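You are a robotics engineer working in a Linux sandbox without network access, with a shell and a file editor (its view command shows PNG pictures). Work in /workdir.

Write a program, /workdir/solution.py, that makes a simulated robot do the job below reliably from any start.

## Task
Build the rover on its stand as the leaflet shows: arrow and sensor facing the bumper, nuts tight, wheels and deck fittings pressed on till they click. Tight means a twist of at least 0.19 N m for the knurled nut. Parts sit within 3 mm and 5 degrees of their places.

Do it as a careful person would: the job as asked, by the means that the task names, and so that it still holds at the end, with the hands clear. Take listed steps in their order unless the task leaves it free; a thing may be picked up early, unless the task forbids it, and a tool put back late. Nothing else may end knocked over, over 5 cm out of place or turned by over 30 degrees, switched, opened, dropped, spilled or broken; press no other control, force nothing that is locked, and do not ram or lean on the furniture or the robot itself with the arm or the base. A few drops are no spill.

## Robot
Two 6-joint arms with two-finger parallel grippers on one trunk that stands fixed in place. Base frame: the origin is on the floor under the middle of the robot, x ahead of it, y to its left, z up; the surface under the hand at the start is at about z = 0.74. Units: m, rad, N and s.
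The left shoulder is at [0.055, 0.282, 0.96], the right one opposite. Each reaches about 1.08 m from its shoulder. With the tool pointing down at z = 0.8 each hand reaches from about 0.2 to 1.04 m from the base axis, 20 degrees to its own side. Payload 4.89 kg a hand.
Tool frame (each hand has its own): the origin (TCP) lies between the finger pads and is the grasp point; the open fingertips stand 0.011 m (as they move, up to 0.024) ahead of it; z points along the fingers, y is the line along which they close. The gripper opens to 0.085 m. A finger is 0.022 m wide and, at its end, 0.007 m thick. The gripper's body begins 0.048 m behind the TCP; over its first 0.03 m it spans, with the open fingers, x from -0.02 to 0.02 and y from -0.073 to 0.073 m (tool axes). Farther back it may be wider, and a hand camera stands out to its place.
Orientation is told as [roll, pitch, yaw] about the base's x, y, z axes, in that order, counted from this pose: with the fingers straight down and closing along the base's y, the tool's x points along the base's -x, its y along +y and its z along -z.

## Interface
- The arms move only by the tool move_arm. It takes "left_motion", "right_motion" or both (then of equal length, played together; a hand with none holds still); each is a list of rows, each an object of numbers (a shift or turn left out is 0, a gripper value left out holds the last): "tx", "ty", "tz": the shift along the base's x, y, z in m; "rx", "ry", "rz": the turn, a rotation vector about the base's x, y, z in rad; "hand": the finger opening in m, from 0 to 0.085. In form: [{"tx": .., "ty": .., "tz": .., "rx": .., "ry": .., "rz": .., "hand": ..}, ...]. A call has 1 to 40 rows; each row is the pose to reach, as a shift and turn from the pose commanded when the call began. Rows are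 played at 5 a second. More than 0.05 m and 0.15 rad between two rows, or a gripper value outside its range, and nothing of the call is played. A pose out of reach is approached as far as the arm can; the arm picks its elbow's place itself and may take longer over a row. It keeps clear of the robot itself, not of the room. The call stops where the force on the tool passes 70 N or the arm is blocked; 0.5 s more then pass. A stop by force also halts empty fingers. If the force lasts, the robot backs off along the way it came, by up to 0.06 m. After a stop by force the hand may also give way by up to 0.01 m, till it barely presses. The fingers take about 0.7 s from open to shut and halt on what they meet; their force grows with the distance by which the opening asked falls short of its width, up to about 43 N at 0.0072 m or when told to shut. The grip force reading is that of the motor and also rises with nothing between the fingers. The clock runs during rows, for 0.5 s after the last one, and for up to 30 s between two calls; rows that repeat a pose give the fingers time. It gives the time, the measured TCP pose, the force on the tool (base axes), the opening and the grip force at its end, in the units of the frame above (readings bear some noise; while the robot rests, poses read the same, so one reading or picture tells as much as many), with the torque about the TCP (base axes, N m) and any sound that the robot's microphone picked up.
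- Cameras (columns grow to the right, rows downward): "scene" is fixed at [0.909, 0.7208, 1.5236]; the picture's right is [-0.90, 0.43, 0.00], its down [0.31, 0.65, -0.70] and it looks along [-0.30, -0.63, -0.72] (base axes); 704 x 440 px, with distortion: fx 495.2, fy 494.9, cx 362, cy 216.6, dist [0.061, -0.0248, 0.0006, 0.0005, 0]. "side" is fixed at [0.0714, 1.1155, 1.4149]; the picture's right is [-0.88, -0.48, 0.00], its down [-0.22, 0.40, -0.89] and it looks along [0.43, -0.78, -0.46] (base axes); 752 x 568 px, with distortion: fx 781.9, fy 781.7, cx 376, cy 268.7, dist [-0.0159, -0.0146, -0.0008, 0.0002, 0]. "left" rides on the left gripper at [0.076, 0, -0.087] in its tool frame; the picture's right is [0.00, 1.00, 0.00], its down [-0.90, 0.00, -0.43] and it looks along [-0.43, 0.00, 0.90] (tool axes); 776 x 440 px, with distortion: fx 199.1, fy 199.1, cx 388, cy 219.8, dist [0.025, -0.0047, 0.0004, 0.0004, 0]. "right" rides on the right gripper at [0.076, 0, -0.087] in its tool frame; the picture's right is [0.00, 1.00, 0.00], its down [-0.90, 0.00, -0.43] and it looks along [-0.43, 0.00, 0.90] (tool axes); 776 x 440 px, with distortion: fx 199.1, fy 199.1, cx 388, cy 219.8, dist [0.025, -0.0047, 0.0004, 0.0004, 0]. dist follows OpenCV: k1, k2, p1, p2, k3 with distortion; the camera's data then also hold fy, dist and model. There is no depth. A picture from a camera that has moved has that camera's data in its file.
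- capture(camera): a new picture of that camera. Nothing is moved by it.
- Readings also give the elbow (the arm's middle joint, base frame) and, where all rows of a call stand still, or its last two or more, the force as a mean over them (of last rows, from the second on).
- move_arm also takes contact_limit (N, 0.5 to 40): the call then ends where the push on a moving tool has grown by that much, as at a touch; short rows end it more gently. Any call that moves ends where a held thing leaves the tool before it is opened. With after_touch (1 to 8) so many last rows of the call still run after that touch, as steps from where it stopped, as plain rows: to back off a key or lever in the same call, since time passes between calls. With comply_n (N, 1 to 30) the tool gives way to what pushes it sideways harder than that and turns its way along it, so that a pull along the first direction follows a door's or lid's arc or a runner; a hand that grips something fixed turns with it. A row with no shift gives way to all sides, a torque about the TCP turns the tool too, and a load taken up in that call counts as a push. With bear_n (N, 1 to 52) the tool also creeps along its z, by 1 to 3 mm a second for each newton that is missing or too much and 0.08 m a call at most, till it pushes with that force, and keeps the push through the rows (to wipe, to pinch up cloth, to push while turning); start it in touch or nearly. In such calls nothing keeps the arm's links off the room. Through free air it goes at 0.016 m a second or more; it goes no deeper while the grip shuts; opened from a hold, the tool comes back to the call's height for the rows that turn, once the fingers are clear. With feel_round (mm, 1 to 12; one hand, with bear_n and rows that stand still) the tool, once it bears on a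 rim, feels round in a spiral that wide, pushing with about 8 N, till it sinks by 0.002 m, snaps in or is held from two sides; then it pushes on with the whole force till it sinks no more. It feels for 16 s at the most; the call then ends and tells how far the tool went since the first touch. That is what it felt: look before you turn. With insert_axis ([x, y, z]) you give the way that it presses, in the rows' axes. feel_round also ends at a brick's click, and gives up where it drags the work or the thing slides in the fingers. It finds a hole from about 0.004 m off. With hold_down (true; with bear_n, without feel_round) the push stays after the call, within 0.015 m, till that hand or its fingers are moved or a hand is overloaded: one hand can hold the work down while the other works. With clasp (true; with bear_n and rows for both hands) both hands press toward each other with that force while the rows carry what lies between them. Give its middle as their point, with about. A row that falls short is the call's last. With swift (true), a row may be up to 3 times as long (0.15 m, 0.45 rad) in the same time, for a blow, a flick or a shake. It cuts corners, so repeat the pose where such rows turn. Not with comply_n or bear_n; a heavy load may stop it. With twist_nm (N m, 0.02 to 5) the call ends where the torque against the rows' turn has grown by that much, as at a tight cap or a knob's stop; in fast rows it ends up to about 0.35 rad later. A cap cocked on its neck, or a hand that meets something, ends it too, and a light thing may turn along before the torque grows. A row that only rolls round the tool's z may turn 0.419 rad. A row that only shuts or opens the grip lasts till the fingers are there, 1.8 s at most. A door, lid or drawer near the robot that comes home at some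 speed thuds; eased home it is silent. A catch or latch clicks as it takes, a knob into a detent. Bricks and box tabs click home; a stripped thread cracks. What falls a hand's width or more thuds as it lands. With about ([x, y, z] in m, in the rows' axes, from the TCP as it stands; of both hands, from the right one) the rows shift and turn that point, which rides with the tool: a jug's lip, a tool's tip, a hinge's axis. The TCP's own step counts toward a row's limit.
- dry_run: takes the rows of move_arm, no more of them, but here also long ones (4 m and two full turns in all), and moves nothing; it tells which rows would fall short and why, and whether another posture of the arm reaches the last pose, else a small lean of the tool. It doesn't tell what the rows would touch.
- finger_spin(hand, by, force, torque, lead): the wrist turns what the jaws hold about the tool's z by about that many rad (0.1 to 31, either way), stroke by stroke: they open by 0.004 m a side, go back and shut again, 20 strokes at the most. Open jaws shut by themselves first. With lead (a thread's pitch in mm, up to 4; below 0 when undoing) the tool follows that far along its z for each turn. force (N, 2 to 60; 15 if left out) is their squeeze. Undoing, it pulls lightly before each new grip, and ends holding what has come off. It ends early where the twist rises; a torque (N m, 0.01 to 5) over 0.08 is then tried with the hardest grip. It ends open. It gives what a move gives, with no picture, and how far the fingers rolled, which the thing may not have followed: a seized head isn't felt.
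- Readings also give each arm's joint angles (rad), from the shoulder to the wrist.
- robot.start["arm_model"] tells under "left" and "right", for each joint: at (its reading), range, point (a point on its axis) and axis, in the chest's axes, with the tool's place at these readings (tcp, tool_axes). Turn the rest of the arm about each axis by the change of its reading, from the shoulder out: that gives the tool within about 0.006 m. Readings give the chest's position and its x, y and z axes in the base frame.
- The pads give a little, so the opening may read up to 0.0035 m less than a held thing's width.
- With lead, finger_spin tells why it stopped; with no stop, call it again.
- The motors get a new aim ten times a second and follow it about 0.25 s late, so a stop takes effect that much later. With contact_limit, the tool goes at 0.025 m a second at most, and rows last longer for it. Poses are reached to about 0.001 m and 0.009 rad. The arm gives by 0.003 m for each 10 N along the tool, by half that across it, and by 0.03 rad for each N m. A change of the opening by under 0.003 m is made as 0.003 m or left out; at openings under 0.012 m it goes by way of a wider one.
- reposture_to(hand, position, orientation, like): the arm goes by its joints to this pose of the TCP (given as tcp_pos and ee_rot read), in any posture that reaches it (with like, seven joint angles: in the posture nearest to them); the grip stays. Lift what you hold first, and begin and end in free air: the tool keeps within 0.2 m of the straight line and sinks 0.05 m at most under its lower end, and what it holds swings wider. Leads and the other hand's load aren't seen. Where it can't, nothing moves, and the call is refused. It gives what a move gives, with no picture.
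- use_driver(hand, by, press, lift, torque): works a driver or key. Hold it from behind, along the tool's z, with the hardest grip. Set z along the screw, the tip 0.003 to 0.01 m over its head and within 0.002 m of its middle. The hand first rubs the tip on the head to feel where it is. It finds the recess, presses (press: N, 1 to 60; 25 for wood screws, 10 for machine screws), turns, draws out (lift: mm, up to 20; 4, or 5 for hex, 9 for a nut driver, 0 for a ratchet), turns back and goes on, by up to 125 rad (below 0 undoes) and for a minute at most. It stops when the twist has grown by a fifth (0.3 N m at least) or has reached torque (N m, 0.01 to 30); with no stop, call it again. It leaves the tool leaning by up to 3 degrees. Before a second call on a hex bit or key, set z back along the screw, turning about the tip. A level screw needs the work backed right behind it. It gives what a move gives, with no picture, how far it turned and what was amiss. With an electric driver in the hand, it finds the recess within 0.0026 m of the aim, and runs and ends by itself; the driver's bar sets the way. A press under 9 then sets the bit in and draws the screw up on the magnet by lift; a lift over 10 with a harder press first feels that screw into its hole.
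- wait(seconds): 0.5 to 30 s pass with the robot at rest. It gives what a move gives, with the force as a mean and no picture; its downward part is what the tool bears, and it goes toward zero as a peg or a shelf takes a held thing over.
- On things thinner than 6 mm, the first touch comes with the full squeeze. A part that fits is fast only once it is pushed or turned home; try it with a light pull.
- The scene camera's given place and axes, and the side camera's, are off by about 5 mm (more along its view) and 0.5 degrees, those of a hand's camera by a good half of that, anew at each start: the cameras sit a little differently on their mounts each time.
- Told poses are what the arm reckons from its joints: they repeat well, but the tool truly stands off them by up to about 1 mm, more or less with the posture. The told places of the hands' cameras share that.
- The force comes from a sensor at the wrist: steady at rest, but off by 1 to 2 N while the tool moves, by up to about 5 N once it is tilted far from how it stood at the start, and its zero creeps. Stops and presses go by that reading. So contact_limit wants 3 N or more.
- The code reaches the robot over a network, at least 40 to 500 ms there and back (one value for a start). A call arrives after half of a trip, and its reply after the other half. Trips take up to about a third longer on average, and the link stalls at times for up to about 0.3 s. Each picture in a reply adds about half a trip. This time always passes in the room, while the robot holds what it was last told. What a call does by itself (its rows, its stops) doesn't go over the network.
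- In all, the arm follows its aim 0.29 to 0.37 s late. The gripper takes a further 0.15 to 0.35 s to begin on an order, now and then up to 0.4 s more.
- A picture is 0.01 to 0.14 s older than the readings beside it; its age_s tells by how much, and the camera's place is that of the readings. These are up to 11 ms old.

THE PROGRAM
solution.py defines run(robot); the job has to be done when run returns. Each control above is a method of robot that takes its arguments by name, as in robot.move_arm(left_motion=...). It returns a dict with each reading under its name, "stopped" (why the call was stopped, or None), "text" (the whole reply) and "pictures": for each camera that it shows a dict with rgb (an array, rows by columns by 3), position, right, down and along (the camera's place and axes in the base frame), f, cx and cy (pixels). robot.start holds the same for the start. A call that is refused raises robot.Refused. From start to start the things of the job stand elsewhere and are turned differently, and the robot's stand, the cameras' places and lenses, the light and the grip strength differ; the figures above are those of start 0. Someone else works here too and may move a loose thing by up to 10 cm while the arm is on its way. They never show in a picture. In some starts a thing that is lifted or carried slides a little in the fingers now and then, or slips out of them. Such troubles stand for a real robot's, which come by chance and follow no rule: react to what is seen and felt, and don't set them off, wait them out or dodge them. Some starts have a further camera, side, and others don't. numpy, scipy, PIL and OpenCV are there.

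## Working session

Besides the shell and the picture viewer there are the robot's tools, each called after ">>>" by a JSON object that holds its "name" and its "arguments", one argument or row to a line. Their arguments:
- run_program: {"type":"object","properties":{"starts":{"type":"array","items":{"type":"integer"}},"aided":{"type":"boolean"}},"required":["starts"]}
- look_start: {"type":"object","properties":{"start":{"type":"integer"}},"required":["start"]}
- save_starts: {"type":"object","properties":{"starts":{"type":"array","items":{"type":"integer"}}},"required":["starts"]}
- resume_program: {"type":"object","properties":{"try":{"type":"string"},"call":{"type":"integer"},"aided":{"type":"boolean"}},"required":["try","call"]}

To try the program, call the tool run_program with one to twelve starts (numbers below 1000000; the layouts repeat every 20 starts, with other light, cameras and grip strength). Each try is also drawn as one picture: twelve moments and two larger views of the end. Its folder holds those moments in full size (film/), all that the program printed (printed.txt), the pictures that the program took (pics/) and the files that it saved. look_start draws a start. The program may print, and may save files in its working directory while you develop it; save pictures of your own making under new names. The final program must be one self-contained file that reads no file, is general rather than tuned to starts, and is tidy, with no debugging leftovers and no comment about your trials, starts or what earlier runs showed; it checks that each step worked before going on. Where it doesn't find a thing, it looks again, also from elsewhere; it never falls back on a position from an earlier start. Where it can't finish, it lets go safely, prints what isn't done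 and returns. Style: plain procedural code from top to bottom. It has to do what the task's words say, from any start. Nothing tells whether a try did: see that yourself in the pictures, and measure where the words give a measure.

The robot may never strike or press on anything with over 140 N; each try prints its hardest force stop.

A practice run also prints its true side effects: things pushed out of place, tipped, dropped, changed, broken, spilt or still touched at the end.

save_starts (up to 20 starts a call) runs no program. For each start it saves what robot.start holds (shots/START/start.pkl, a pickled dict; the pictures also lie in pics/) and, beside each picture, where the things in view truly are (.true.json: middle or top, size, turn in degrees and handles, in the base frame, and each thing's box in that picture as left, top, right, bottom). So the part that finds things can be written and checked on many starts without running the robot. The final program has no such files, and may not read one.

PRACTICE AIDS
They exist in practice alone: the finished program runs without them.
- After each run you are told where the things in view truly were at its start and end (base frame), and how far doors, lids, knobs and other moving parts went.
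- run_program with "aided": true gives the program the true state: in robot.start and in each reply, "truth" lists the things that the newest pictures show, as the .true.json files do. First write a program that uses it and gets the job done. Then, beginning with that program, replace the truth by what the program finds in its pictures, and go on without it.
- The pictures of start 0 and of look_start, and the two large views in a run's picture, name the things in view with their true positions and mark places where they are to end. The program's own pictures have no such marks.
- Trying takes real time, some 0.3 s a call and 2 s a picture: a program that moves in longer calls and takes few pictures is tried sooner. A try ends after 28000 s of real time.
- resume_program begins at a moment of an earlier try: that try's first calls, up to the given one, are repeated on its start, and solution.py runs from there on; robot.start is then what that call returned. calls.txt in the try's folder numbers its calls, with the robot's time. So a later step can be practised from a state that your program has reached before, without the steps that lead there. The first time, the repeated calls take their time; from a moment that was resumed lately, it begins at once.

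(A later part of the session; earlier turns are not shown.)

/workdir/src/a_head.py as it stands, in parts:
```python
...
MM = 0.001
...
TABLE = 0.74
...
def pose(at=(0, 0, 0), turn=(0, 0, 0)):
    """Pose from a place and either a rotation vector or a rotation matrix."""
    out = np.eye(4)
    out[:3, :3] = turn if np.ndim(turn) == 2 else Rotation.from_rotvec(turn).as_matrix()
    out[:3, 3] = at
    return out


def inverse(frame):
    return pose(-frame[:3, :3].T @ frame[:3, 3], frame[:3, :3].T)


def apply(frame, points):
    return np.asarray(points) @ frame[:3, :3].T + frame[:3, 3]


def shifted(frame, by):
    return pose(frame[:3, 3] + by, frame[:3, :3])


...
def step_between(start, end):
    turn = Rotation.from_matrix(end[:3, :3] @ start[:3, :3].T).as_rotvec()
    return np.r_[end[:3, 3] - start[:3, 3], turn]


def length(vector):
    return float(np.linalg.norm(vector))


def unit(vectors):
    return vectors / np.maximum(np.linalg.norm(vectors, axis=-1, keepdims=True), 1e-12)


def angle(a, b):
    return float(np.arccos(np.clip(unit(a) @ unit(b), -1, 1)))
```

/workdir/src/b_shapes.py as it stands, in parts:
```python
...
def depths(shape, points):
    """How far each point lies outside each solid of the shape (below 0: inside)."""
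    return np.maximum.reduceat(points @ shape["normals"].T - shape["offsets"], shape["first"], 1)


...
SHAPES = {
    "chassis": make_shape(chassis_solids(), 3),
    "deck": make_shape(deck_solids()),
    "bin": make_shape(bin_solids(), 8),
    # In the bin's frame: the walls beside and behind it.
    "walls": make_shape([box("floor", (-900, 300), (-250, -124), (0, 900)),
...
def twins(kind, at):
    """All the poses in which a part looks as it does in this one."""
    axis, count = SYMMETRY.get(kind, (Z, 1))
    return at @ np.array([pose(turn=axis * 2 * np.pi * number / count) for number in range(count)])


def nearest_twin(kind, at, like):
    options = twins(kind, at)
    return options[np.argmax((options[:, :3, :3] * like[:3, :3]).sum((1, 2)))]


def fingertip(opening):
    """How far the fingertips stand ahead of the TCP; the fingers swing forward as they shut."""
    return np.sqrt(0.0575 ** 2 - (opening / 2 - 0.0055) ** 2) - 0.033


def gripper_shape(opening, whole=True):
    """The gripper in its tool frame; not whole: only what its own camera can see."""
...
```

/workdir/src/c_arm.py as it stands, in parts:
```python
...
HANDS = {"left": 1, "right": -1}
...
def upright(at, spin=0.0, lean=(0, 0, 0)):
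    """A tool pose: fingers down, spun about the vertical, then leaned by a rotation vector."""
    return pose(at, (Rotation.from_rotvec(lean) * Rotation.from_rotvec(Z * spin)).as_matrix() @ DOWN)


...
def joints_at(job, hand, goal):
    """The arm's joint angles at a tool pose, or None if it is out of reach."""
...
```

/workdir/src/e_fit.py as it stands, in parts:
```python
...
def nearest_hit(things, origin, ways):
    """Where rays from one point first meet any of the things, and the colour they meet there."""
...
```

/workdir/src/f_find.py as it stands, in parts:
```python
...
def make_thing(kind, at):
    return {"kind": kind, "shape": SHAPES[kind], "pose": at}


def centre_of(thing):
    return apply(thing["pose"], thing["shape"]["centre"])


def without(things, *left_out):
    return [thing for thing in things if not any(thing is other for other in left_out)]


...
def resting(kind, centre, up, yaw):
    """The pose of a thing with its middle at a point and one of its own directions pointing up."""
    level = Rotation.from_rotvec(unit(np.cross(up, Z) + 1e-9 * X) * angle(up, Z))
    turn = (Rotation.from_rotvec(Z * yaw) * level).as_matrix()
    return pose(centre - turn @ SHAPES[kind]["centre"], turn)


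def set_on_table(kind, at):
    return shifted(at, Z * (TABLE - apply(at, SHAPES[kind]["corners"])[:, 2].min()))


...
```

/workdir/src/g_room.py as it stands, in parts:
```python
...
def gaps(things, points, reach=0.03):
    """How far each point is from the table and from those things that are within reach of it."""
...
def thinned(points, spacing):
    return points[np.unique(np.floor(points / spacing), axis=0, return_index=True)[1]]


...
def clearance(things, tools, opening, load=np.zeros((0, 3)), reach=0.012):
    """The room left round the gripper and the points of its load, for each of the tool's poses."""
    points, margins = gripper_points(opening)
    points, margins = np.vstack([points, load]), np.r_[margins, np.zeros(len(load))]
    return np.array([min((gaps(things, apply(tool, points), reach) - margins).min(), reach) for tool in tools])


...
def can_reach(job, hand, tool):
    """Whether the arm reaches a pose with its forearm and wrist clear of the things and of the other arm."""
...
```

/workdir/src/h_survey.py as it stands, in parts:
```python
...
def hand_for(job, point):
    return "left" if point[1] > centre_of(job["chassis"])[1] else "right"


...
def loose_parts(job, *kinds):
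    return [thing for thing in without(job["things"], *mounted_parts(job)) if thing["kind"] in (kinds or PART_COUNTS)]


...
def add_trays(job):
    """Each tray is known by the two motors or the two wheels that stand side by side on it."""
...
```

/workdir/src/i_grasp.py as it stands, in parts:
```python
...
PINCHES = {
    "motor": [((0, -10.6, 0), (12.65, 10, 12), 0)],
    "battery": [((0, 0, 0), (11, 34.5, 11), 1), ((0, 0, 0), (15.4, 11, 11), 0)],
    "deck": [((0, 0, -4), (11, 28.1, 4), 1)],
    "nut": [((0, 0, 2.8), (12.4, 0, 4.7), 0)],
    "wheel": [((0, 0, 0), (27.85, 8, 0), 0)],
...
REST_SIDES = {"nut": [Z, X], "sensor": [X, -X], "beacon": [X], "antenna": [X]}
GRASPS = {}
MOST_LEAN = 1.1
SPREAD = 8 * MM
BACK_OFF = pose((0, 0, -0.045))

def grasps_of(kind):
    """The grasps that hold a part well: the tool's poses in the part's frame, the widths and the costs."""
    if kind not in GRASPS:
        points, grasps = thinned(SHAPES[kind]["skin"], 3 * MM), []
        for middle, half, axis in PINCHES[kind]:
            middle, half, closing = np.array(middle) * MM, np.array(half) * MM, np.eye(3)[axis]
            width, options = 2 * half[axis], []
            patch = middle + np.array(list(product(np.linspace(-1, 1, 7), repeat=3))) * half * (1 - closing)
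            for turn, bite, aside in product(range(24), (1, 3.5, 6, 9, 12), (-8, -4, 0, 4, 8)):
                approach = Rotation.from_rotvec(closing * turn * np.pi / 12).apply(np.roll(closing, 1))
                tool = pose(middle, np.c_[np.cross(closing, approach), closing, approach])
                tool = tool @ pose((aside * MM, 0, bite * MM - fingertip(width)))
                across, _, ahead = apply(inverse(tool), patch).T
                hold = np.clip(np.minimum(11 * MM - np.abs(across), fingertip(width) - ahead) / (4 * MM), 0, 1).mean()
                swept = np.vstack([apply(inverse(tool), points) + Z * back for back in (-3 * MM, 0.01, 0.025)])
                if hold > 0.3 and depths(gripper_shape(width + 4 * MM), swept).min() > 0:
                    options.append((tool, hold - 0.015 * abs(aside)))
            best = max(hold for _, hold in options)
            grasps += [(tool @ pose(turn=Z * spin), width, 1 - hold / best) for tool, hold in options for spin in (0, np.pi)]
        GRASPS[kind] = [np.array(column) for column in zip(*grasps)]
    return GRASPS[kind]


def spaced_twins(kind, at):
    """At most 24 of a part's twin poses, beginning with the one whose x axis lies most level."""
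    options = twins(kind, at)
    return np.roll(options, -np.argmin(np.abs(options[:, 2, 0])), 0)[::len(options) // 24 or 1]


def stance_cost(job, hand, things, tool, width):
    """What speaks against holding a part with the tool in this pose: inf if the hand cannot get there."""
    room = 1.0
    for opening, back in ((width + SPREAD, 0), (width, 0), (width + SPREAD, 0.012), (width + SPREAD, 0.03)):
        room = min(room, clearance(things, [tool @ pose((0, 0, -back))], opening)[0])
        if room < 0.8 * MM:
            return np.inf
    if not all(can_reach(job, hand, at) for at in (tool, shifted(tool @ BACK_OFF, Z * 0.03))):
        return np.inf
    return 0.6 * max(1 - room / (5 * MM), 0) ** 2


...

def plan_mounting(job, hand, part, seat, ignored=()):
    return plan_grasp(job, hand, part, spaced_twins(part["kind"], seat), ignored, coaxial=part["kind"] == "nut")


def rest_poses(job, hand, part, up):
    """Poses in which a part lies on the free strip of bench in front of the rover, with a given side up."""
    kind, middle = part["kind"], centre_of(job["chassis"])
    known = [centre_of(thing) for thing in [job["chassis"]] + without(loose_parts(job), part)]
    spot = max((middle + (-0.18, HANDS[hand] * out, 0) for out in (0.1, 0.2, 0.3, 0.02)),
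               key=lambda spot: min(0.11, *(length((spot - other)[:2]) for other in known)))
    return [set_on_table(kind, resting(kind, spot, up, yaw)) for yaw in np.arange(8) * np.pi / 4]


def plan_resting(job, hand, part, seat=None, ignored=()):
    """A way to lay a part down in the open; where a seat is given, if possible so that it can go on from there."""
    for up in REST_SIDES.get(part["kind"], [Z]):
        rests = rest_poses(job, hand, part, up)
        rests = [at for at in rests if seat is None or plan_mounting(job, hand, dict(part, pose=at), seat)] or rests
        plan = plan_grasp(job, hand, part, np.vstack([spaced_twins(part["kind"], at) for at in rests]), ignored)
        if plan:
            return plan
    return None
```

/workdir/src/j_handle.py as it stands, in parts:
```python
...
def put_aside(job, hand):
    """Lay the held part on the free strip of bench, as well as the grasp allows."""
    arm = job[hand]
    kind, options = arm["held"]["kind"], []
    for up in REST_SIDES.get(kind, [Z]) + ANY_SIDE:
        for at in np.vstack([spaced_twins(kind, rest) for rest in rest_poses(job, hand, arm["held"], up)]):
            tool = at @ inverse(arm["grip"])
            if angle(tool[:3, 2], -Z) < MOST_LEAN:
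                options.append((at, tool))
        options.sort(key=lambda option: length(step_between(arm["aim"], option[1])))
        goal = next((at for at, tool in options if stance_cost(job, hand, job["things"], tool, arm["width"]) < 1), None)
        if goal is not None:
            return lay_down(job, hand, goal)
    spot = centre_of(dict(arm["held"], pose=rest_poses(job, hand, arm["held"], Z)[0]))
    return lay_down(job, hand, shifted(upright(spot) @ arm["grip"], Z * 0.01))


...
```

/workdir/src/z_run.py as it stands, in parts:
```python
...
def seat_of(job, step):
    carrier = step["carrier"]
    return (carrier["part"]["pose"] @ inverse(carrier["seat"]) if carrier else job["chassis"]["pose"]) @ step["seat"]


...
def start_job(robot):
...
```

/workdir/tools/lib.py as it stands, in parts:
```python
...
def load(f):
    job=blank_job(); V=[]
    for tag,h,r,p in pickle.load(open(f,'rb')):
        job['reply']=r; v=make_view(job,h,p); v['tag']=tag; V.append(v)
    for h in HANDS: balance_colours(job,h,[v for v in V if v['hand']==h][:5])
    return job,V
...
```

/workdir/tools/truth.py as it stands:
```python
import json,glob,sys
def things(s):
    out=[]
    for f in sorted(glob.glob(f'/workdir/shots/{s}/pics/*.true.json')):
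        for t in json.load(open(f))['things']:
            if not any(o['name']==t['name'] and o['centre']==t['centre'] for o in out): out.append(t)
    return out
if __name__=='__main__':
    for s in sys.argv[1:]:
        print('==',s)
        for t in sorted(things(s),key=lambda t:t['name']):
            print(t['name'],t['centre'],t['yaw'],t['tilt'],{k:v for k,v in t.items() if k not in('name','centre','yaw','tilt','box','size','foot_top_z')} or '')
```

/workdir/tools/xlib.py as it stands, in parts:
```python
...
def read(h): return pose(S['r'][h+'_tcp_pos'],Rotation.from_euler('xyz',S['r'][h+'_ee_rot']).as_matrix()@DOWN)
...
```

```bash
    say("line_up", r, "grip change", mm(step_between(grip, job[hand]["grip"])), [round(f[0]["match"], 2) for f in D["fits"]], "w", read_opening(job, hand))
    if D["fits"]:
        fit, views, others = max(D["fits"], key=lambda f: f[0]["match"])
        D["ims"] += [overlay(job, fit, v, others, text=f"held {fit['match']:.2f}") for v in views]
        D["ims"] += [overlay(job, make_thing("rover", job["chassis"]["pose"]), views[0], [fit], text="rover")]
def a_edges(r, _, *a, **k): D["outline"] = r[1]
def a_follow(r, before, job, *a, **k):
    d = step_between(before, job["chassis"]["pose"])
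    if not r or length(d[:3]) > 0.6 * MM: say("rover", r, f"{D['outline']:.2f}", mm(d))
def a_approach(r, _, job, hand, goal, way, distance):
    say("approach", hand, f"short {r*1000:.1f}", "off", mm(step_between(goal, read_tool(job, hand))), "F", read_force(job, hand))
def a_push(r, _, job, ways, shifts): D.setdefault("pushes", []).append(" ".join(f"{read_tool(job,h)[:3,3]@ways[h]*1000:.1f}{r[h]}" for h in ways))
def a_press(r, *a): say("press", r, " | ".join(D.pop("pushes")))
def a_seated(r, _, job, step, part, *a):
    seat = seat_of(job, step); say("seated", step["name"], r, mm(step_between(seat, nearest_twin(step["kind"], part["pose"], seat))))
def b_mount(job, step):
    D["depth"] = 0; checkpoint(job, step["name"].replace(" ", "_")); say("==", step["name"], job["setbacks"], f"real {time.time()-D['t0']:.0f}s"); D["depth"] = 1; return D["calls"]
def a_mount(r, n, job, step): flush_sheet(f"{n:04d}_" + step["name"].replace(" ", "_")); pickle.dump(D["views"], open("views.pkl", "wb"))
def a_survey(r, _, job):
    for h in HANDS: say(h, "mount", mm(step_between(np.eye(4), job[h]["mount"])), "shift", job[h]["shift"] * 1000)
    say("survey", " ".join(f"{t['kind']}:{t.get('match',0):.2f}" for t in job["things"]), job["chassis"] and show(job["chassis"]["pose"]))
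    pickle.dump(D["views"], open("views.pkl", "wb"))
def a_travel(r, _, job, hand, goal, opening=None):
    if not r: say("travel failed", hand, show(goal), "at", show(read_tool(job, hand)))
traced("call", None, a_call); traced("take_view", None, a_view); traced("refit", lambda job, thing, *a, **k: thing["pose"], a_refit)
traced("plan_grasp", lambda *a, **k: time.process_time(), a_plan); traced("line_up", b_line, a_line); traced("refined", None, a_refined); traced("best_fit", None, a_best)
traced("fit_edges", None, a_edges); traced("follow_rover", lambda job, *a, **k: job["chassis"]["pose"], a_follow); traced("approach", None, a_approach)
traced("push", None, a_push); traced("press_home", None, a_press); traced("is_seated", None, a_seated); traced("mount", b_mount, a_mount)
traced("survey", None, a_survey); traced("travel", None, a_travel); traced("look_round"); traced("fit_camera"); traced("whole_rover")
traced("find", None, lambda r, _, job, kind, *a, **k: job["chassis"] and D["depth"] and say("find", kind, [(round(t["match"], 2), centre_of(t) * 1000) for t in r]))
traced("search", lambda job, kind, middle: say("search", kind, middle * 1000)); traced("put_aside", lambda job, hand: say("put_aside"))
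traced("make_way", lambda *a: say("make_way")); traced("pick", None, lambda r, _, job, hand, *a: say("pick", r, "w", read_opening(job, hand)))
traced("seems_gone", None, lambda r, _, job, thing, views: r and say("seems gone", thing["kind"]))
traced("press_wheels", lambda job, steps: (checkpoint(job, "press"), say("== press wheels")))
RESUME = None
_start_job, _survey, _run = start_job, survey, run
def start_job(robot):
    if RESUME:
        job = restore(RESUME); job.update(robot=robot, reply=dict(job["reply"], **robot.start)); D["calls"] = int(os.path.basename(RESUME).split("_")[1])
    else: job = _start_job(robot)
    D["job"] = job; return job
def survey(job): return bool(RESUME) or _survey(job)
def run(robot):
    try: _run(robot)
    except Exception: traceback.print_exc(file=sys.stdout)
    flush_sheet("end"); pickle.dump(D["views"], open("views.pkl", "wb")); checkpoint(D["job"], "end")
    say("cpu", {k: round(v) for k, v in D["cpu"].items() if v > 5}, f"total {time.process_time():.0f} real {time.time()-D['t0']:.0f}s")
E
cat > tools/build.sh <<'E'
#!/bin/bash
# build.sh: traced build; build.sh final: plain; build.sh STATE.pkl [EXTRA.py]: traced build that resumes from a checkpoint
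cd /workdir
if [ "$1" = final ]; then cat src/[a-z]_*.py > solution.py
else cat src/[a-z]_*.py dev/debug.py > solution.py; [ -n "$1" -a "$1" != - ] && echo "RESUME = '$(realpath $1)'" >> solution.py; [ -n "$2" ] && cat $2 >> solution.py; fi
python3 -m py_compile solution.py; wc -l solution.py
E
tools/build.sh; cat > tmp/plan1.py <<'E'
exec(open('/workdir/tools/lib.py').read())
for s in map(int,sys.argv[1:]):
    arms,th,f=pickle.load(open(f'tmp/boot{s}.pkl','rb'))
    class R: start=pickle.load(open(f'shots/{s}/start.pkl','rb'))
    job=start_job(R); job['things']=[make_thing(k,p) for k,p in th]; job['chassis']=job['things'][0]; C=job['chassis']['pose'][:3,3]
    add_trays(job); B=pose((C[0]+.23,C[1]-.587,TABLE)); job['things']+=[make_thing('bin',B),make_thing('walls',B),make_thing('leaflet',pose((C[0]+.22,C[1],TABLE)))]
    PARK={h:list(joints_at(job,h,upright((0.45,C[1]+HANDS[h]*0.37,1.0)))) for h in HANDS}; job['reply']=dict(job['reply'],**{h+'_joint angles':PARK[h] for h in HANDS})
    def tilt(T): return f"({np.degrees(np.arctan2(-T[1,0],-T[0,0])):.0f},{np.degrees(angle(T[:3,2],-Z)):.0f})"
    print('==',s,[t['kind'] for t in job['things'] if 'tray' in t['kind']])
    for step in job['steps']:
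        seat=seat_of(job,step); part=min(loose_parts(job,step['kind']),key=lambda p:length(centre_of(p)-seat[:3,3])); hand=hand_for(job,centre_of(part)); t=time.time()
        r=plan_mounting(job,hand,part,seat); tag=''
        if not r: r=plan_resting(job,hand,part,seat); tag='REST'
        oth=without(job['things'],part)
        if not r or r['cost']>0.45 or tag or s==12: print(step['name'],tag,r and f"cost {r['cost']:.2f} w {r['width']*1000:.0f} pick {tilt(r['start'] @ r['grasp'])} room {clearance(oth,[r['start']@r['grasp']],r['width']+SPREAD)*1000} place {tilt(r['goal'] @ r['grasp'])} room {clearance(oth,[r['goal']@r['grasp']],r['width']+SPREAD)*1000} grip {inverse(r['grasp'])[:3,3]*1000}",f'{time.time()-t:.1f}s')
        part['pose']=seat; step['part']=part
E
export OMP_NUM_THREADS=1 OPENBLAS_NUM_THREADS=1; python3 tmp/plan1.py 12 1 4 8 9 > tmp/o1.txt 2>&1 & python3 tmp/plan1.py 13 14 15 17 > tmp/o2.txt 2>&1; wait; cat tmp/o1.txt tmp/o2.txt
```

```text
1750 solution.py
== 12 ['left tray', 'right tray']
front left motor  cost 0.54 w 25 pick (-94,1) room [11.82] place (-90,0) room [4.5] grip [10.6   0.   23.05] 1.7s
front right motor  cost 0.54 w 25 pick (89,2) room [12.] place (90,0) room [4.5] grip [10.6   0.   23.05] 1.0s
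rear left motor  cost 0.54 w 25 pick (-94,1) room [11.34] place (-90,0) room [5.15] grip [10.6   0.   23.05] 0.9s
rear right motor  cost 0.54 w 25 pick (90,2) room [12.] place (90,0) room [5.15] grip [10.6   0.   23.05] 1.2s
battery  cost 0.55 w 69 pick (81,1) room [11.76] place (-0,0) room [7.96] grip [-0.    0.   15.65] 2.8s
deck  cost 0.60 w 56 pick (86,0) room [10.79] place (-0,0) room [5.1] grip [-0.    0.   12.37] 3.7s
front nut  cost 0.19 w 25 pick (1,1) room [4.32] place (8,0) room [4.98] grip [ 0.    0.   20.88] 0.8s
rear nut REST cost 0.31 w 25 pick (-1,15) room [2.55] place (0,0) room [9.65] grip [ 2.8   0.   20.58] 9.4s
front left wheel  cost 0.16 w 56 pick (-95,1) room [11.63] place (-90,0) room [8.7] grip [ 0.   -0.   13.98] 0.5s
front right wheel  cost 0.16 w 56 pick (90,1) room [12.] place (90,0) room [8.7] grip [ 0.    0.   13.98] 0.0s
rear left wheel  cost 0.16 w 56 pick (-94,1) room [12.] place (-90,0) room [9.3] grip [ 0.   -0.   13.98] 0.0s
rear right wheel  cost 0.16 w 56 pick (90,1) room [12.] place (90,0) room [9.3] grip [ 0.   -0.   13.98] 0.0s
board  cost 0.83 w 49 pick (-0,1) room [4.28] place (-0,0) room [3.87] grip [ 0.    0.   23.57] 2.6s
sensor REST cost 0.54 w 45 pick (-33,19) room [4.25] place (-45,15) room [8.11] grip [52.14  0.    3.41] 10.5s
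beacon  cost 1.65 w 18 pick (-7,30) room [3.01] place (-82,60) room [2.36] grip [-12.12  -0.    30.39] 3.2s
antenna  cost 0.40 w 13 pick (1,1) room [10.83] place (-67,0) room [3.39] grip [ 0.    0.   34.49] 4.2s
== 1 ['left tray', 'right tray']
front left motor  cost 0.54 w 25 pick (-95,1) room [10.77] place (-90,0) room [4.5] grip [10.6   0.   23.05] 0.8s
front right motor  cost 0.54 w 25 pick (90,2) room [10.73] place (90,0) room [4.5] grip [10.6   0.   23.05] 0.9s
rear left motor  cost 0.54 w 25 pick (-95,1) room [10.39] place (-90,0) room [5.15] grip [10.6   0.   23.05] 1.0s
rear right motor  cost 0.54 w 25 pick (90,1) room [10.75] place (90,0) room [5.15] grip [10.6   0.   23.05] 1.1s
battery  cost 0.51 w 69 pick (-7,3) room [9.79] place (-0,0) room [7.96] grip [-0.    0.   15.65] 1.2s
deck  cost 0.60 w 56 pick (85,0) room [9.95] place (-0,0) room [5.1] grip [-0.    0.   12.37] 0.7s
front nut  cost 0.47 w 25 pick (-63,15) room [4.46] place (7,0) room [7.48] grip [-0.   -0.   23.38] 0.8s
board  cost 0.91 w 49 pick (-0,1) room [3.64] place (-0,0) room [3.87] grip [ 0.    0.   23.57] 0.9s
sensor  cost 0.96 w 45 pick (-90,38) room [4.88] place (-0,45) room [12.] grip [-36.91   0.    54.82] 0.1s
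beacon REST cost 0.77 w 18 pick (-21,3) room [2.91] place (0,0) room [6.25] grip [-22.     0.    20.89] 30.8s
== 4 ['left tray', 'right tray']
front left motor  cost 0.54 w 25 pick (-97,1) room [11.07] place (-90,0) room [4.5] grip [10.6   0.   23.05] 1.0s
front right motor  cost 0.54 w 25 pick (91,1) room [11.54] place (90,0) room [4.5] grip [10.6   0.   23.05] 0.9s
rear left motor  cost 0.54 w 25 pick (-96,1) room [11.14] place (-90,0) room [5.15] grip [10.6   0.   23.05] 1.0s
rear right motor  cost 0.54 w 25 pick (91,2) room [11.15] place (90,0) room [5.15] grip [10.6   0.   23.05] 0.9s
battery  cost 0.57 w 31 pick (-50,2) room [10.16] place (-90,0) room [6.25] grip [ 0.    0.   22.64] 1.6s
deck  cost 0.60 w 56 pick (84,0) room [10.49] place (-0,0) room [5.1] grip [-0.    0.   12.37] 0.6s
board  cost 0.77 w 36 pick (-54,2) room [9.84] place (90,0) room [3.35] grip [-0.  -0.  25.4] 2.1s
sensor REST cost 0.59 w 45 pick (19,18) room [3.48] place (-45,0) room [10.8] grip [53.6   0.   17.33] 5.5s
beacon  cost 1.55 w 18 pick (-11,18) room [1.27] place (-84,45) room [2.67] grip [-9.9  -0.   33.29] 9.6s
== 8 ['left tray', 'right tray']
front left motor  cost 0.54 w 25 pick (-90,1) room [10.29] place (-90,0) room [4.5] grip [10.6   0.   23.05] 0.8s
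front right motor  cost 0.54 w 25 pick (90,1) room [10.69] place (90,0) room [4.5] grip [10.6   0.   23.05] 0.8s
rear left motor  cost 0.54 w 25 pick (-90,1) room [10.2] place (-90,0) room [5.15] grip [10.6   0.   23.05] 0.8s
rear right motor  cost 0.54 w 25 pick (90,1) room [10.2] place (90,0) room [5.15] grip [10.6   0.   23.05] 0.9s
battery  cost 0.53 w 69 pick (37,0) room [11.6] place (-0,0) room [7.96] grip [-0.    0.   15.65] 1.6s
deck  cost 0.60 w 56 pick (90,0) room [9.23] place (-0,0) room [5.1] grip [-0.    0.   12.37] 0.5s
front nut REST cost 1.37 w 25 pick (96,14) room [1.7] place (-60,60) room [2.88] grip [-6.42  0.   21.98] 18.7s
rear nut REST cost 1.69 w 25 pick (-23,23) room [0.83] place (-0,45) room [2.34] grip [ 1.98  0.   25.06] 23.1s
board  cost 0.79 w 36 pick (-38,9) room [5.83] place (90,0) room [3.35] grip [-0.  -0.  25.4] 1.3s
sensor REST cost 0.66 w 45 pick (-21,18) room [4.4] place (-45,0) room [12.] grip [53.6   0.   19.83] 6.5s
beacon REST cost 0.30 w 18 pick (-43,2) room [3.6] place (0,0) room [6.25] grip [-14.     0.    20.89] 30.7s
== 9 ['left tray', 'right tray']
front left motor  cost 0.54 w 25 pick (-89,1) room [11.67] place (-90,0) room [4.5] grip [10.6   0.   23.05] 0.9s
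front right motor  cost 0.54 w 25 pick (90,1) room [11.27] place (90,0) room [4.5] grip [10.6   0.   23.05] 0.9s
rear left motor  cost 0.54 w 25 pick (-89,1) room [11.26] place (-90,0) room [5.15] grip [10.6   0.   23.05] 0.9s
rear right motor  cost 0.54 w 25 pick (90,2) room [11.25] place (90,0) room [5.15] grip [10.6   0.   23.05] 0.9s
battery  cost 0.54 w 69 pick (-72,1) room [12.] place (-0,0) room [7.96] grip [-0.    0.   15.65] 1.7s
deck  cost 0.60 w 56 pick (91,0) room [10.62] place (-0,0) room [5.1] grip [-0.    0.   12.37] 0.5s
rear nut REST cost 0.38 w 25 pick (94,3) room [3.25] place (0,0) room [5.03] grip [-4.   -0.   20.88] 10.8s
board  cost 1.13 w 36 pick (142,27) room [5.15] place (-90,15) room [3.] grip [-1.5  0.  27.7] 1.8s
beacon REST cost 1.30 w 18 pick (-33,29) room [1.59] place (0,30) room [3.33] grip [12.12  0.   16.39] 35.2s
== 13 ['left tray', 'right tray']
front left motor  cost 0.54 w 25 pick (-87,1) room [11.81] place (-90,0) room [4.5] grip [10.6   0.   23.05] 2.5s
front right motor  cost 0.54 w 25 pick (90,1) room [11.61] place (90,0) room [4.5] grip [10.6   0.   23.05] 1.2s
rear left motor  cost 0.54 w 25 pick (-87,1) room [11.65] place (-90,0) room [5.15] grip [10.6   0.   23.05] 1.2s
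rear right motor  cost 0.54 w 25 pick (90,1) room [11.45] place (90,0) room [5.15] grip [10.6   0.   23.05] 0.8s
battery  cost 0.53 w 69 pick (44,1) room [12.] place (0,0) room [7.96] grip [-0.    0.   15.65] 3.1s
deck  cost 0.60 w 56 pick (93,0) room [10.83] place (0,0) room [5.1] grip [-0.    0.   12.37] 3.8s
rear nut REST cost 0.24 w 25 pick (-2,1) room [3.7] place (0,0) room [5.03] grip [ 0.    0.   20.88] 31.5s
board REST cost 0.65 w 36 pick (-15,14) room [7.5] place (-0,30) room [5.38] grip [ 2.9   0.   24.63] 26.7s
sensor REST cost 0.60 w 16 pick (-74,26) room [3.74] place (0,15) room [5.64] grip [-27.05   0.    25.7 ] 18.5s
beacon REST None 40.5s
antenna  cost 0.53 w 13 pick (11,15) room [9.08] place (102,15) room [3.26] grip [ 8.14  0.   33.95] 10.4s
== 14 ['left tray', 'right tray']
front left motor  cost 0.54 w 25 pick (-94,1) room [12.] place (-90,0) room [4.5] grip [10.6   0.   23.05] 1.1s
front right motor  cost 0.54 w 25 pick (90,1) room [12.] place (90,0) room [4.5] grip [10.6   0.   23.05] 1.3s
rear left motor  cost 0.54 w 25 pick (-95,1) room [12.] place (-90,0) room [5.15] grip [10.6   0.   23.05] 0.9s
rear right motor  cost 0.54 w 25 pick (90,2) room [11.86] place (90,0) room [5.15] grip [10.6   0.   23.05] 1.1s
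battery  cost 0.56 w 31 pick (-19,2) room [10.3] place (-90,0) room [6.25] grip [ 0.    0.   22.64] 1.6s
deck  cost 0.60 w 56 pick (86,0) room [11.32] place (0,0) room [5.1] grip [-0.    0.   12.37] 0.7s
front nut REST cost 0.89 w 25 pick (-77,19) room [4.43] place (-0,30) room [4.57] grip [ 1.4   0.   25.51] 29.5s
rear nut REST cost 0.24 w 25 pick (91,15) room [3.61] place (0,15) room [4.49] grip [-2.7   0.   17.36] 10.8s
board  cost 0.80 w 49 pick (-0,1) room [4.59] place (0,0) room [3.87] grip [ 0.    0.   23.57] 0.8s
sensor REST cost 0.51 w 16 pick (-59,6) room [4.29] place (0,0) room [10.8] grip [28.    0.   20.96] 15.2s
beacon  cost 1.91 w 18 pick (66,32) room [2.12] place (-71,60) room [1.59] grip [-12.12   0.    30.39] 3.1s
== 15 ['left tray', 'right tray']
front left motor  cost 0.54 w 25 pick (-88,1) room [10.39] place (-90,0) room [4.5] grip [10.6   0.   23.05] 0.8s
front right motor  cost 0.74 w 25 pick (90,1) room [3.54] place (90,0) room [4.5] grip [ 6.6   0.   23.05] 1.3s
rear left motor  cost 0.54 w 25 pick (-88,2) room [10.16] place (-90,0) room [5.15] grip [10.6   0.   23.05] 0.8s
rear right motor  cost 0.54 w 25 pick (90,1) room [10.47] place (90,0) room [5.15] grip [10.6   0.   23.05] 0.8s
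battery  cost 0.55 w 69 pick (-82,2) room [10.81] place (-0,0) room [7.96] grip [-0.    0.   15.65] 1.2s
deck  cost 0.60 w 56 pick (92,0) room [9.73] place (-0,0) room [5.1] grip [-0.    0.   12.37] 0.6s
board  cost 1.02 w 36 pick (-87,6) room [4.83] place (90,15) room [3.] grip [-1.5 -0.  27.7] 2.2s
sensor REST cost 0.33 w 16 pick (9,3) room [4.92] place (0,15) room [5.64] grip [27.05  0.   25.7 ] 20.2s
beacon REST cost 0.35 w 18 pick (-76,4) room [3.31] place (0,0) room [6.25] grip [-14.     0.    20.89] 27.5s
== 17 ['left tray', 'right tray']
front left motor  cost 0.54 w 25 pick (-96,0) room [10.85] place (-90,0) room [4.5] grip [10.6   0.   23.05] 0.8s
front right motor  cost 0.54 w 25 pick (90,1) room [10.62] place (90,0) room [4.5] grip [10.6   0.   23.05] 0.7s
rear left motor  cost 0.54 w 25 pick (-96,2) room [10.21] place (-90,0) room [5.15] grip [10.6   0.   23.05] 0.9s
rear right motor  cost 0.54 w 25 pick (90,1) room [10.33] place (90,0) room [5.15] grip [10.6   0.   23.05] 0.8s
battery  cost 0.59 w 31 pick (70,2) room [9.22] place (-90,0) room [6.25] grip [ 0.    0.   22.64] 1.1s
deck  cost 0.60 w 56 pick (84,0) room [9.92] place (0,0) room [5.1] grip [-0.    0.   12.37] 0.5s
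board  cost 1.02 w 36 pick (-77,15) room [7.69] place (90,15) room [3.] grip [-1.5 -0.  27.7] 1.4s
sensor REST None 4.5s
beacon REST None 28.4s
antenna  cost 0.47 w 13 pick (3,0) room [9.2] place (-60,0) room [2.56] grip [-0.   -0.   34.49] 6.4s
```

```bash
cd /workdir; python3 - <<'E'
s=open('src/i_grasp.py').read(); i=s.index('def grasps_of'); j=s.index('def plan_mounting'); k=s.index('def plan_resting')
s=s[:i]+'''def grasps_of(kind):
    """The grasps that hold a part well: the tool's poses in the part's frame, the widths and the costs."""
    if kind not in GRASPS:
        points, grasps = thinned(SHAPES[kind]["skin"], 3 * MM), []
        for middle, half, axis in PINCHES[kind]:
            middle, half, closing = np.array(middle) * MM, np.array(half) * MM, np.eye(3)[axis]
            width, options = 2 * half[axis], []
            patch = middle + np.array(list(product(np.linspace(-1, 1, 7), repeat=3))) * half * (1 - closing)
            for turn in range(24):
                approach = Rotation.from_rotvec(closing * turn * np.pi / 12).apply(np.roll(closing, 1))
                centred = pose(middle, np.c_[np.cross(closing, approach), closing, approach])
                for bite, aside in product((1.5, 3, 4.5, 6.5, 9, 12), (-8, -5, -2.5, 0, 2.5, 5, 8)):
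                    tool = shifted(centred, centred[:3, :3] @ (aside * MM, 0, bite * MM - fingertip(width)))
                    across, _, ahead = apply(inverse(tool), patch).T
                    inset = np.minimum(11 * MM - np.abs(across), fingertip(width) - ahead)
                    hold = np.sqrt(np.clip(inset / (8 * MM), 0, 1)).mean()
                    swept = np.vstack([apply(inverse(tool), points) + Z * back for back in (-3 * MM, 0.01, 0.025)])
                    if hold > 0.35 and depths(gripper_shape(width + 4 * MM), swept).min() > 0:
                        options.append((tool, hold - 0.01 * abs(aside)))
            best = max(hold for _, hold in options)
            grasps += [(tool @ pose(turn=Z * spin), width, 1 - hold / best) for tool, hold in options for spin in (0, np.pi)]
        GRASPS[kind] = [np.array(column) for column in zip(*grasps)]
    return GRASPS[kind]


def spaced_twins(kind, at):
    """At most 24 of a part's twin poses, beginning with the one whose x axis lies most level."""
    options = twins(kind, at)
    return np.roll(options, -np.argmin(np.abs(options[:, 2, 0])), 0)[::len(options) // 24 or 1]


def crowding(room):
    """The cost of having only so much room round the hand."""
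    return np.where(room < 0.8 * MM, np.inf, 0.6 * np.maximum(1 - room / (4.5 * MM), 0) ** 2)


def stance_cost(job, hand, things, tool, width, reached):
    """What speaks against holding a part with the tool in this pose; reached keeps what is known of the arm's reach."""
    room = 1.0
    for opening, back in ((width + SPREAD, 0), (width, 0), (width + SPREAD, 0.012), (width + SPREAD, 0.03)):
        room = min(room, clearance(things, [tool @ pose((0, 0, -back))], opening)[0])
        if np.isinf(crowding(room)):
            return np.inf
    key = tuple(np.round(tool[:3].ravel() * 50))
    if key not in reached:
        reached[key] = can_reach(job, hand, tool) and can_reach(job, hand, shifted(tool @ BACK_OFF, Z * 0.03))
    return crowding(room) if reached[key] else np.inf


def rate_stances(hand, things, poses, tools, widths):
    """The tool's poses for all grasps on a part in each of these poses, with the least that each can cost."""
    stances = poses @ tools[:, None]
    lean = np.arccos(np.clip(-stances[..., 2, 2], -1, 1))
    spin = np.arctan2(-stances[..., 1, 0], -stances[..., 0, 0]) + 0.1 * HANDS[hand]
    posture = np.where(lean < MOST_LEAN, 0.5 * lean ** 2 + 0.03 * np.abs(spin), np.inf)
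    grasp, twin = np.nonzero(np.isfinite(posture))
    room, opening = np.zeros(lean.shape), widths[grasp] + SPREAD
    tips = [np.c_[np.full(len(grasp), across), side * (opening / 2 + out), fingertip(opening), np.ones(len(grasp))]
            for across, side, out in product((-11 * MM, 11 * MM), (-1, 1), (0, 7 * MM))]
    room[grasp, twin] = np.min([gaps(things, np.einsum("nij,nj->ni", stances[grasp, twin, :3], tip), 5 * MM) for tip in tips], 0)
    return {"poses": poses, "stances": stances, "posture": posture, "costs": posture + crowding(room),
            "checked": np.zeros(lean.shape, bool)}


def plan_grasp(job, hand, part, goals, ignored=(), coaxial=False):
    """The best way to take a part so that it can be put into one of the goal poses, or None."""
    tools, widths, costs = grasps_of(part["kind"])
    costs = costs + job["random"].random(len(costs)) * job["setbacks"] * 0.05
    if coaxial:
        costs[(tools[:, 2, 2] > -0.999) | (np.linalg.norm(tools[:, :2, 3], axis=1) > MM)] = np.inf
    things, reached = without(job["things"], part, *ignored), {}
    ends = [rate_stances(hand, things, poses, tools, widths) for poses in (spaced_twins(part["kind"], part["pose"]), goals)]
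    totals = costs + sum(end["costs"].min(1) for end in ends)
    while np.isfinite(totals.min()):
        best = totals.argmin()
        chosen = [(end, (best, end["costs"][best].argmin())) for end in ends]
        unchecked = [(end, at) for end, at in chosen if not end["checked"][at]]
        if not unchecked:
            start, goal = (end["poses"][at[1]] for end, at in chosen)
            return {"grasp": tools[best], "width": widths[best], "start": start, "goal": goal, "cost": totals[best]}
        end, at = unchecked[0]
        end["checked"][at] = True
        end["costs"][at] = end["posture"][at] + stance_cost(job, hand, things, end["stances"][at], widths[best], reached)
        totals[best] = costs[best] + sum(end["costs"][best].min() for end in ends)
    return None


'''+s[j:k]+'''def plan_resting(job, hand, part, seat=None, ignored=()):
    """A way to lay a part down in the open; where a seat is given, if possible so that it can go on from there."""
    kind, plans = part["kind"], []
    for up in REST_SIDES.get(kind, [Z]):
        rests = rest_poses(job, hand, part, up)
        while rests and (plan := plan_grasp(job, hand, part, np.vstack([spaced_twins(kind, at) for at in rests]), ignored)):
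            if seat is None or plan_mounting(job, hand, dict(part, pose=plan["goal"]), seat):
                return plan
            plans.append(plan)
            rests = [at for at in rests if length(step_between(nearest_twin(kind, at, plan["goal"]), plan["goal"])) > 0.1]
    return plans[0] if plans else None


'''
s=s.replace('''    return [set_on_table(kind, resting(kind, spot, up, yaw)) for yaw in np.arange(8) * np.pi / 4]''','''    return [shifted(set_on_table(kind, resting(kind, spot, up, yaw)), Z * 2 * MM) for yaw in np.arange(8) * np.pi / 4]''')
open('src/i_grasp.py','w').write(s)
s=open('src/j_handle.py').read()
s=s.replace('''job["things"], tool, arm["width"]) < 1)''','''job["things"], tool, arm["width"], {}) < 1)''')
open('src/j_handle.py','w').write(s)
E
cat >> tools/lib.py <<'E'
PAL={"floor":(190,160,110),"black":(45,45,45),"grey":(130,130,135),"white":(235,235,235),"steel":(190,190,200),"red":(190,30,40),"yellow":(220,190,30),"brass":(170,120,20),"orange":(240,120,10),"green":(20,130,50),"teal":(0,140,140),"blue":(30,70,180)}
def render(things,target,az,el,half=0.12,size=400):
    d=-np.array([np.cos(el)*np.cos(az),np.cos(el)*np.sin(az),np.sin(el)]); r=unit(np.cross(d,Z)); u=np.cross(r,d); eye=target-d*0.6
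    g=np.linspace(-half,half,size); ways=(d*0.6+r*g[None,:,None]-u*g[:,None,None]).reshape(-1,3)
    R=[nearest_hit([t for t in things if t.get('kind')!='walls'],eye,w) for w in np.array_split(ways,16)]; reach,col=(np.concatenate(c) for c in zip(*R))
    tab=(TABLE-eye[2])/ways[:,2]; rgb=np.array(list(PAL.values()),float)[col]; rgb[reach>tab]=(215,185,135); reach=np.minimum(reach,tab)
    P=(eye+ways*reach[:,None]).reshape(size,size,3); n=unit(np.cross(np.gradient(P,axis=0),np.gradient(P,axis=1)))
    return np.ascontiguousarray(np.uint8(np.clip(rgb.reshape(size,size,3)*(0.55+0.5*np.abs(n@unit(np.array([.3,.5,.8]))))[...,None],0,255)))
def tilt(T): return f"({np.degrees(np.arctan2(-T[1,0],-T[0,0])):.0f},{np.degrees(angle(T[:3,2],-Z)):.0f})"
E
cat > tmp/plan1.py <<'E'
exec(open('/workdir/tools/lib.py').read())
def setup(s):
    arms,th,f=pickle.load(open(f'tmp/boot{s}.pkl','rb'))
    class R: start=pickle.load(open(f'shots/{s}/start.pkl','rb'))
    job=start_job(R); job['things']=[make_thing(k,p if k!='nut' or p[2,2]>-0.3 else p@pose(turn=X*np.pi)) for k,p in th]; job['chassis']=job['things'][0]; C=job['chassis']['pose'][:3,3]
    add_trays(job); B=pose((C[0]+.23,C[1]-.587,TABLE)); job['things']+=[make_thing('bin',B),make_thing('walls',B),make_thing('leaflet',pose((C[0]+.22,C[1],TABLE)))]
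    PARK={h:list(joints_at(job,h,upright((0.45,C[1]+HANDS[h]*0.37,1.0)))) for h in HANDS}; job['reply']=dict(job['reply'],**{h+'_joint angles':PARK[h] for h in HANDS})
    return job
def tell(job,part,r,tag,t):
    oth=without(job['things'],part)
    print(tag,r and f"cost {r['cost']:.2f} w {r['width']*1000:.0f} pick {tilt(r['start'] @ r['grasp'])} room {clearance(oth,[r['start']@r['grasp']],r['width']+SPREAD)*1000} place {tilt(r['goal'] @ r['grasp'])} room {clearance(oth,[r['goal']@r['grasp']],r['width']+SPREAD)*1000} grip {inverse(r['grasp'])[:3,3]*1000} up {r['goal'][2,:3]}",f'{time.time()-t:.1f}s')
if __name__=='__main__':
  for s in map(int,sys.argv[1:]):
    job=setup(s); print('==',s)
    for step in job['steps']:
        seat=seat_of(job,step); part=min(loose_parts(job,step['kind']),key=lambda p:length(centre_of(p)-seat[:3,3]))
        for n in range(4):
            hand=hand_for(job,centre_of(part)); t=time.time(); r=plan_mounting(job,hand,part,seat)
            if r:
                if r['cost']>0.75 or n or s==12: tell(job,part,r,step['name'],t)
                break
            r=plan_resting(job,hand,part,seat); tell(job,part,r,step['name']+' REST',t)
            if not r: break
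            part['pose']=shifted(r['goal'],-Z*0.002)
        part['pose']=seat; step['part']=part
E
export OMP_NUM_THREADS=1 OPENBLAS_NUM_THREADS=1; python3 tmp/plan1.py 12 1 4 8 9 > tmp/o1.txt 2>&1 & python3 tmp/plan1.py 13 14 15 17 > tmp/o2.txt 2>&1; wait; cat tmp/o1.txt tmp/o2.txt
```

```text
== 12
front left motor cost 0.51 w 25 pick (-94,1) room [11.32] place (-90,0) room [4.5] grip [10.6   0.   22.55] up [ 0. -0. -1.] 1.4s
front right motor cost 0.51 w 25 pick (89,2) room [11.64] place (90,0) room [4.5] grip [10.6   0.   22.55] up [0. 0. 1.] 0.1s
rear left motor cost 0.51 w 25 pick (-94,1) room [10.85] place (-90,0) room [4.65] grip [10.6   0.   22.55] up [-0. -0.  1.] 0.1s
rear right motor cost 0.51 w 25 pick (90,2) room [11.86] place (90,0) room [4.65] grip [10.6   0.   22.55] up [0. 0. 1.] 0.1s
battery cost 0.62 w 69 pick (81,1) room [9.36] place (-0,0) room [4.46] grip [ 2.5   0.   12.15] up [-0. -0.  1.] 2.7s
deck cost 0.59 w 56 pick (86,0) room [11.3] place (-0,0) room [5.6] grip [ 2.5   0.   12.87] up [-0. -0.  1.] 4.8s
front nut cost 0.24 w 25 pick (1,1) room [3.82] place (8,0) room [4.48] grip [ 0.    0.   20.38] up [-0.  0.  1.] 1.0s
rear nut REST cost 0.49 w 25 pick (-1,15) room [3.03] place (0,0) room [12.] grip [ 2.8   0.   21.08] up [ 0. -1.  0.] 5.6s
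rear nut REST cost 1.29 w 25 pick (-0,45) room [4.12] place (-0,45) room [3.99] grip [ 1.98  0.   24.56] up [0. 0. 1.] 2.4s
rear nut cost 0.20 w 25 pick (-0,0) room [4.53] place (8,0) room [4.48] grip [ 0.    0.   20.38] up [-0.  0.  1.] 0.4s
front left wheel cost 0.21 w 56 pick (-95,1) room [11.48] place (-90,0) room [6.3] grip [ 0.    0.   10.98] up [ 0. -0. -1.] 0.8s
front right wheel cost 0.21 w 56 pick (90,1) room [12.] place (90,0) room [6.3] grip [ 0.    0.   10.98] up [0. 0. 1.] 0.2s
rear left wheel cost 0.21 w 56 pick (-94,1) room [12.] place (-90,0) room [6.3] grip [ 0.    0.   10.98] up [ 0. -0. -1.] 0.2s
rear right wheel cost 0.21 w 56 pick (90,1) room [12.] place (90,0) room [6.3] grip [ 0.    0.   10.98] up [-0.  0. -1.] 0.2s
board cost 0.70 w 49 pick (-0,1) room [4.83] place (-0,0) room [4.37] grip [-2.5   0.   24.07] up [-0. -0.  1.] 2.4s
sensor REST cost 0.50 w 45 pick (-33,19) room [3.78] place (-45,15) room [9.63] grip [52.14  0.    2.91] up [1. 0. 0.] 5.0s
sensor cost 1.23 w 45 pick (-45,60) room [3.5] place (180,30) room [12.] grip [20.59  0.   60.05] up [-0. -0.  1.] 0.6s
beacon cost 1.71 w 18 pick (-7,30) room [2.57] place (-82,60) room [1.93] grip [-12.12  -0.    29.89] up [0. 0. 1.] 1.4s
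antenna cost 0.37 w 13 pick (1,1) room [10.33] place (-67,0) room [2.95] grip [ 0.    0.   33.99] up [-0. -0.  1.] 1.6s
== 1
board cost 0.76 w 49 pick (-0,1) room [4.18] place (-0,0) room [4.37] grip [-2.5   0.   24.07] up [-0. -0.  1.] 0.1s
sensor cost 0.92 w 45 pick (-90,38) room [4.49] place (-0,45) room [12.] grip [-36.91   0.    54.32] up [-0. -0.  1.] 0.1s
beacon REST cost 0.75 w 18 pick (-21,3) room [2.08] place (0,0) room [8.75] grip [-19.     0.    21.39] up [ 0. -1.  0.] 2.9s
beacon cost 1.73 w 18 pick (0,30) room [2.89] place (-83,60) room [1.49] grip [-12.12  -0.    29.89] up [0. 0. 1.] 1.2s
== 4
sensor REST cost 0.50 w 45 pick (19,3) room [3.49] place (-45,15) room [8.51] grip [57.14  0.    0.41] up [1. 0. 0.] 2.3s
sensor cost 1.20 w 16 pick (-45,45) room [3.6] place (180,45) room [5.13] grip [11.8   0.   32.25] up [-0.  0.  1.] 0.5s
beacon cost 1.46 w 18 pick (0,21) room [1.95] place (-84,45) room [0.98] grip [-7.4   0.   29.79] up [-0.  0.  1.] 1.4s
== 8
front nut REST cost 1.21 w 25 pick (96,14) room [2.6] place (-30,60) room [4.52] grip [-7.42  0.   22.48] up [0. 0. 1.] 1.6s
front nut cost 0.20 w 25 pick (-0,0) room [4.53] place (11,0) room [4.48] grip [-0.   -0.   20.38] up [-0. -0.  1.] 0.4s
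rear nut REST cost 1.88 w 25 pick (170,15) room [0.92] place (-60,60) room [2.41] grip [-2.42  0.   23.98] up [0. 0. 1.] 3.0s
rear nut cost 0.20 w 25 pick (-0,0) room [4.53] place (11,0) room [4.48] grip [ 0.    0.   20.38] up [0. 0. 1.] 0.4s
sensor REST cost 0.65 w 45 pick (-21,18) room [4.51] place (-45,0) room [12.] grip [51.1   0.   20.33] up [1. 0. 0.] 2.8s
sensor cost 1.23 w 45 pick (-45,60) room [3.5] place (180,30) room [12.] grip [20.59  0.   60.05] up [-0.  0.  1.] 0.7s
beacon REST cost 0.41 w 18 pick (-43,2) room [4.1] place (0,0) room [8.75] grip [-14.     0.    21.39] up [ 0. -1.  0.] 2.5s
beacon cost 1.56 w 18 pick (0,30) room [2.89] place (-79,60) room [2.71] grip [-12.12  -0.    29.89] up [ 0. -0.  1.] 0.6s
== 9
rear nut REST cost 0.46 w 25 pick (94,3) room [1.82] place (0,0) room [6.53] grip [-2.5   0.   20.38] up [0. 0. 1.] 1.4s
rear nut cost 0.20 w 25 pick (0,0) room [4.53] place (12,0) room [4.48] grip [-0.   -0.   20.38] up [-0. -0.  1.] 0.4s
board REST cost 0.75 w 36 pick (142,27) room [3.74] place (-0,15) room [9.47] grip [-4.   0.  24.2] up [0. 0. 1.] 0.9s
board cost 0.70 w 49 pick (90,0) room [11.57] place (-0,0) room [4.37] grip [-2.5   0.   24.07] up [-0.  0.  1.] 0.2s
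beacon REST cost 1.23 w 18 pick (-33,29) room [1.15] place (0,30) room [4.89] grip [12.12  0.   15.89] up [ 0. -1.  0.] 1.6s
beacon cost 1.56 w 18 pick (0,30) room [2.89] place (102,60) room [2.71] grip [12.12  0.   29.89] up [ 0. -0.  1.] 0.5s
== 13
rear nut REST cost 0.28 w 25 pick (-32,1) room [3.39] place (0,0) room [6.53] grip [-0.   -0.   20.38] up [0. 0. 1.] 17.9s
rear nut REST cost 0.19 w 25 pick (-0,0) room [4.53] place (0,0) room [6.53] grip [ 0.    0.   20.38] up [0. 0. 1.] 15.1s
rear nut REST cost 0.19 w 25 pick (0,0) room [4.53] place (0,0) room [6.53] grip [ 0.    0.   20.38] up [0. 0. 1.] 17.1s
rear nut REST cost 0.19 w 25 pick (0,0) room [4.53] place (0,0) room [6.53] grip [ 0.    0.   20.38] up [0. 0. 1.] 15.2s
board REST cost 0.59 w 36 pick (-15,14) room [4.6] place (-0,30) room [4.78] grip [ 2.9   0.   21.63] up [0. 0. 1.] 2.9s
board cost 0.70 w 49 pick (90,0) room [11.57] place (0,0) room [4.37] grip [ 2.5   0.   24.07] up [0. 0. 1.] 0.2s
sensor REST cost 0.56 w 16 pick (-74,26) room [3.53] place (0,15) room [7.16] grip [-27.05   0.    25.2 ] up [1. 0. 0.] 12.0s
sensor REST cost 0.16 w 16 pick (0,0) room [5.3] place (0,0) room [7.3] grip [-30.5    0.    15.46] up [1. 0. 0.] 2.6s
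sensor REST cost 0.16 w 16 pick (0,0) room [5.3] place (0,0) room [7.3] grip [-30.5    0.    15.46] up [1. 0. 0.] 2.6s
sensor REST cost 0.16 w 16 pick (0,0) room [5.3] place (0,0) room [7.3] grip [-30.5    0.    15.46] up [1. 0. 0.] 3.0s
beacon REST None 1.3s
== 14
front nut REST cost 0.83 w 25 pick (93,12) room [2.46] place (-0,45) room [5.4] grip [-6.98  0.   21.56] up [0. 0. 1.] 1.6s
front nut cost 0.20 w 25 pick (-0,0) room [4.53] place (4,0) room [4.48] grip [-0.   -0.   20.38] up [-0. -0.  1.] 0.5s
rear nut REST cost 0.34 w 25 pick (91,15) room [3.13] place (0,15) room [6.] grip [-2.7   0.   16.86] up [ 0. -1.  0.] 6.1s
rear nut REST cost 1.24 w 25 pick (0,30) room [3.71] place (-60,60) room [3.83] grip [-4.92  0.   22.48] up [0. 0. 1.] 1.8s
rear nut cost 0.20 w 25 pick (-0,0) room [4.53] place (4,0) room [4.48] grip [-0.   -0.   20.38] up [-0. -0.  1.] 0.4s
sensor REST cost 0.50 w 16 pick (-59,6) room [3.38] place (0,0) room [11.8] grip [30.5   0.   19.96] up [1. 0. 0.] 11.4s
sensor REST cost 0.16 w 16 pick (0,0) room [5.3] place (0,0) room [7.3] grip [30.5   0.   15.46] up [1. 0. 0.] 2.9s
sensor REST cost 0.16 w 16 pick (0,0) room [5.3] place (0,0) room [7.3] grip [30.5   0.   15.46] up [1. 0. 0.] 2.8s
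sensor REST cost 0.16 w 16 pick (0,0) room [5.3] place (0,0) room [7.3] grip [30.5   0.   15.46] up [1. 0. 0.] 2.9s
beacon cost 1.99 w 18 pick (66,32) room [1.7] place (-71,60) room [1.29] grip [-12.12  -0.    29.89] up [ 0. -0.  1.] 0.6s
== 15
front right motor cost 0.83 w 25 pick (90,1) room [2.05] place (90,0) room [3.15] grip [ 8.1   0.   21.05] up [0. 0. 1.] 0.1s
board REST cost 0.45 w 36 pick (93,6) room [2.77] place (-0,15) room [4.47] grip [ 1.5  0.  19.7] up [0. 0. 1.] 0.6s
board cost 0.70 w 49 pick (90,0) room [11.57] place (-0,0) room [4.37] grip [ 2.5   0.   24.07] up [-0. -0.  1.] 0.2s
sensor REST cost 0.16 w 16 pick (9,3) room [4.68] place (0,15) room [4.75] grip [27.05  0.   22.7 ] up [1. 0. 0.] 10.5s
sensor REST cost 0.16 w 16 pick (0,0) room [5.3] place (0,0) room [7.3] grip [30.5   0.   15.46] up [1. 0. 0.] 3.6s
sensor REST cost 0.16 w 16 pick (0,0) room [5.3] place (0,0) room [7.3] grip [30.5   0.   15.46] up [1. 0. 0.] 4.0s
sensor REST cost 0.16 w 16 pick (0,0) room [5.3] place (0,0) room [7.3] grip [30.5   0.   15.46] up [1. 0. 0.] 3.7s
beacon REST cost 0.45 w 18 pick (-76,4) room [3.81] place (0,0) room [8.75] grip [-14.     0.    21.39] up [ 0. -1.  0.] 3.3s
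beacon cost 1.63 w 18 pick (0,30) room [2.89] place (-73,60) room [2.08] grip [-12.12  -0.    29.89] up [0. 0. 1.] 1.2s
== 17
board REST cost 0.57 w 36 pick (-77,15) room [4.61] place (-0,15) room [8.82] grip [-1.5 -0.  24.2] up [0. 0. 1.] 0.9s
board cost 0.70 w 36 pick (-0,0) room [11.05] place (90,0) room [3.85] grip [ 2.5  0.  25.9] up [-0.  0.  1.] 0.4s
sensor REST None 0.1s
beacon REST None 1.2s
```

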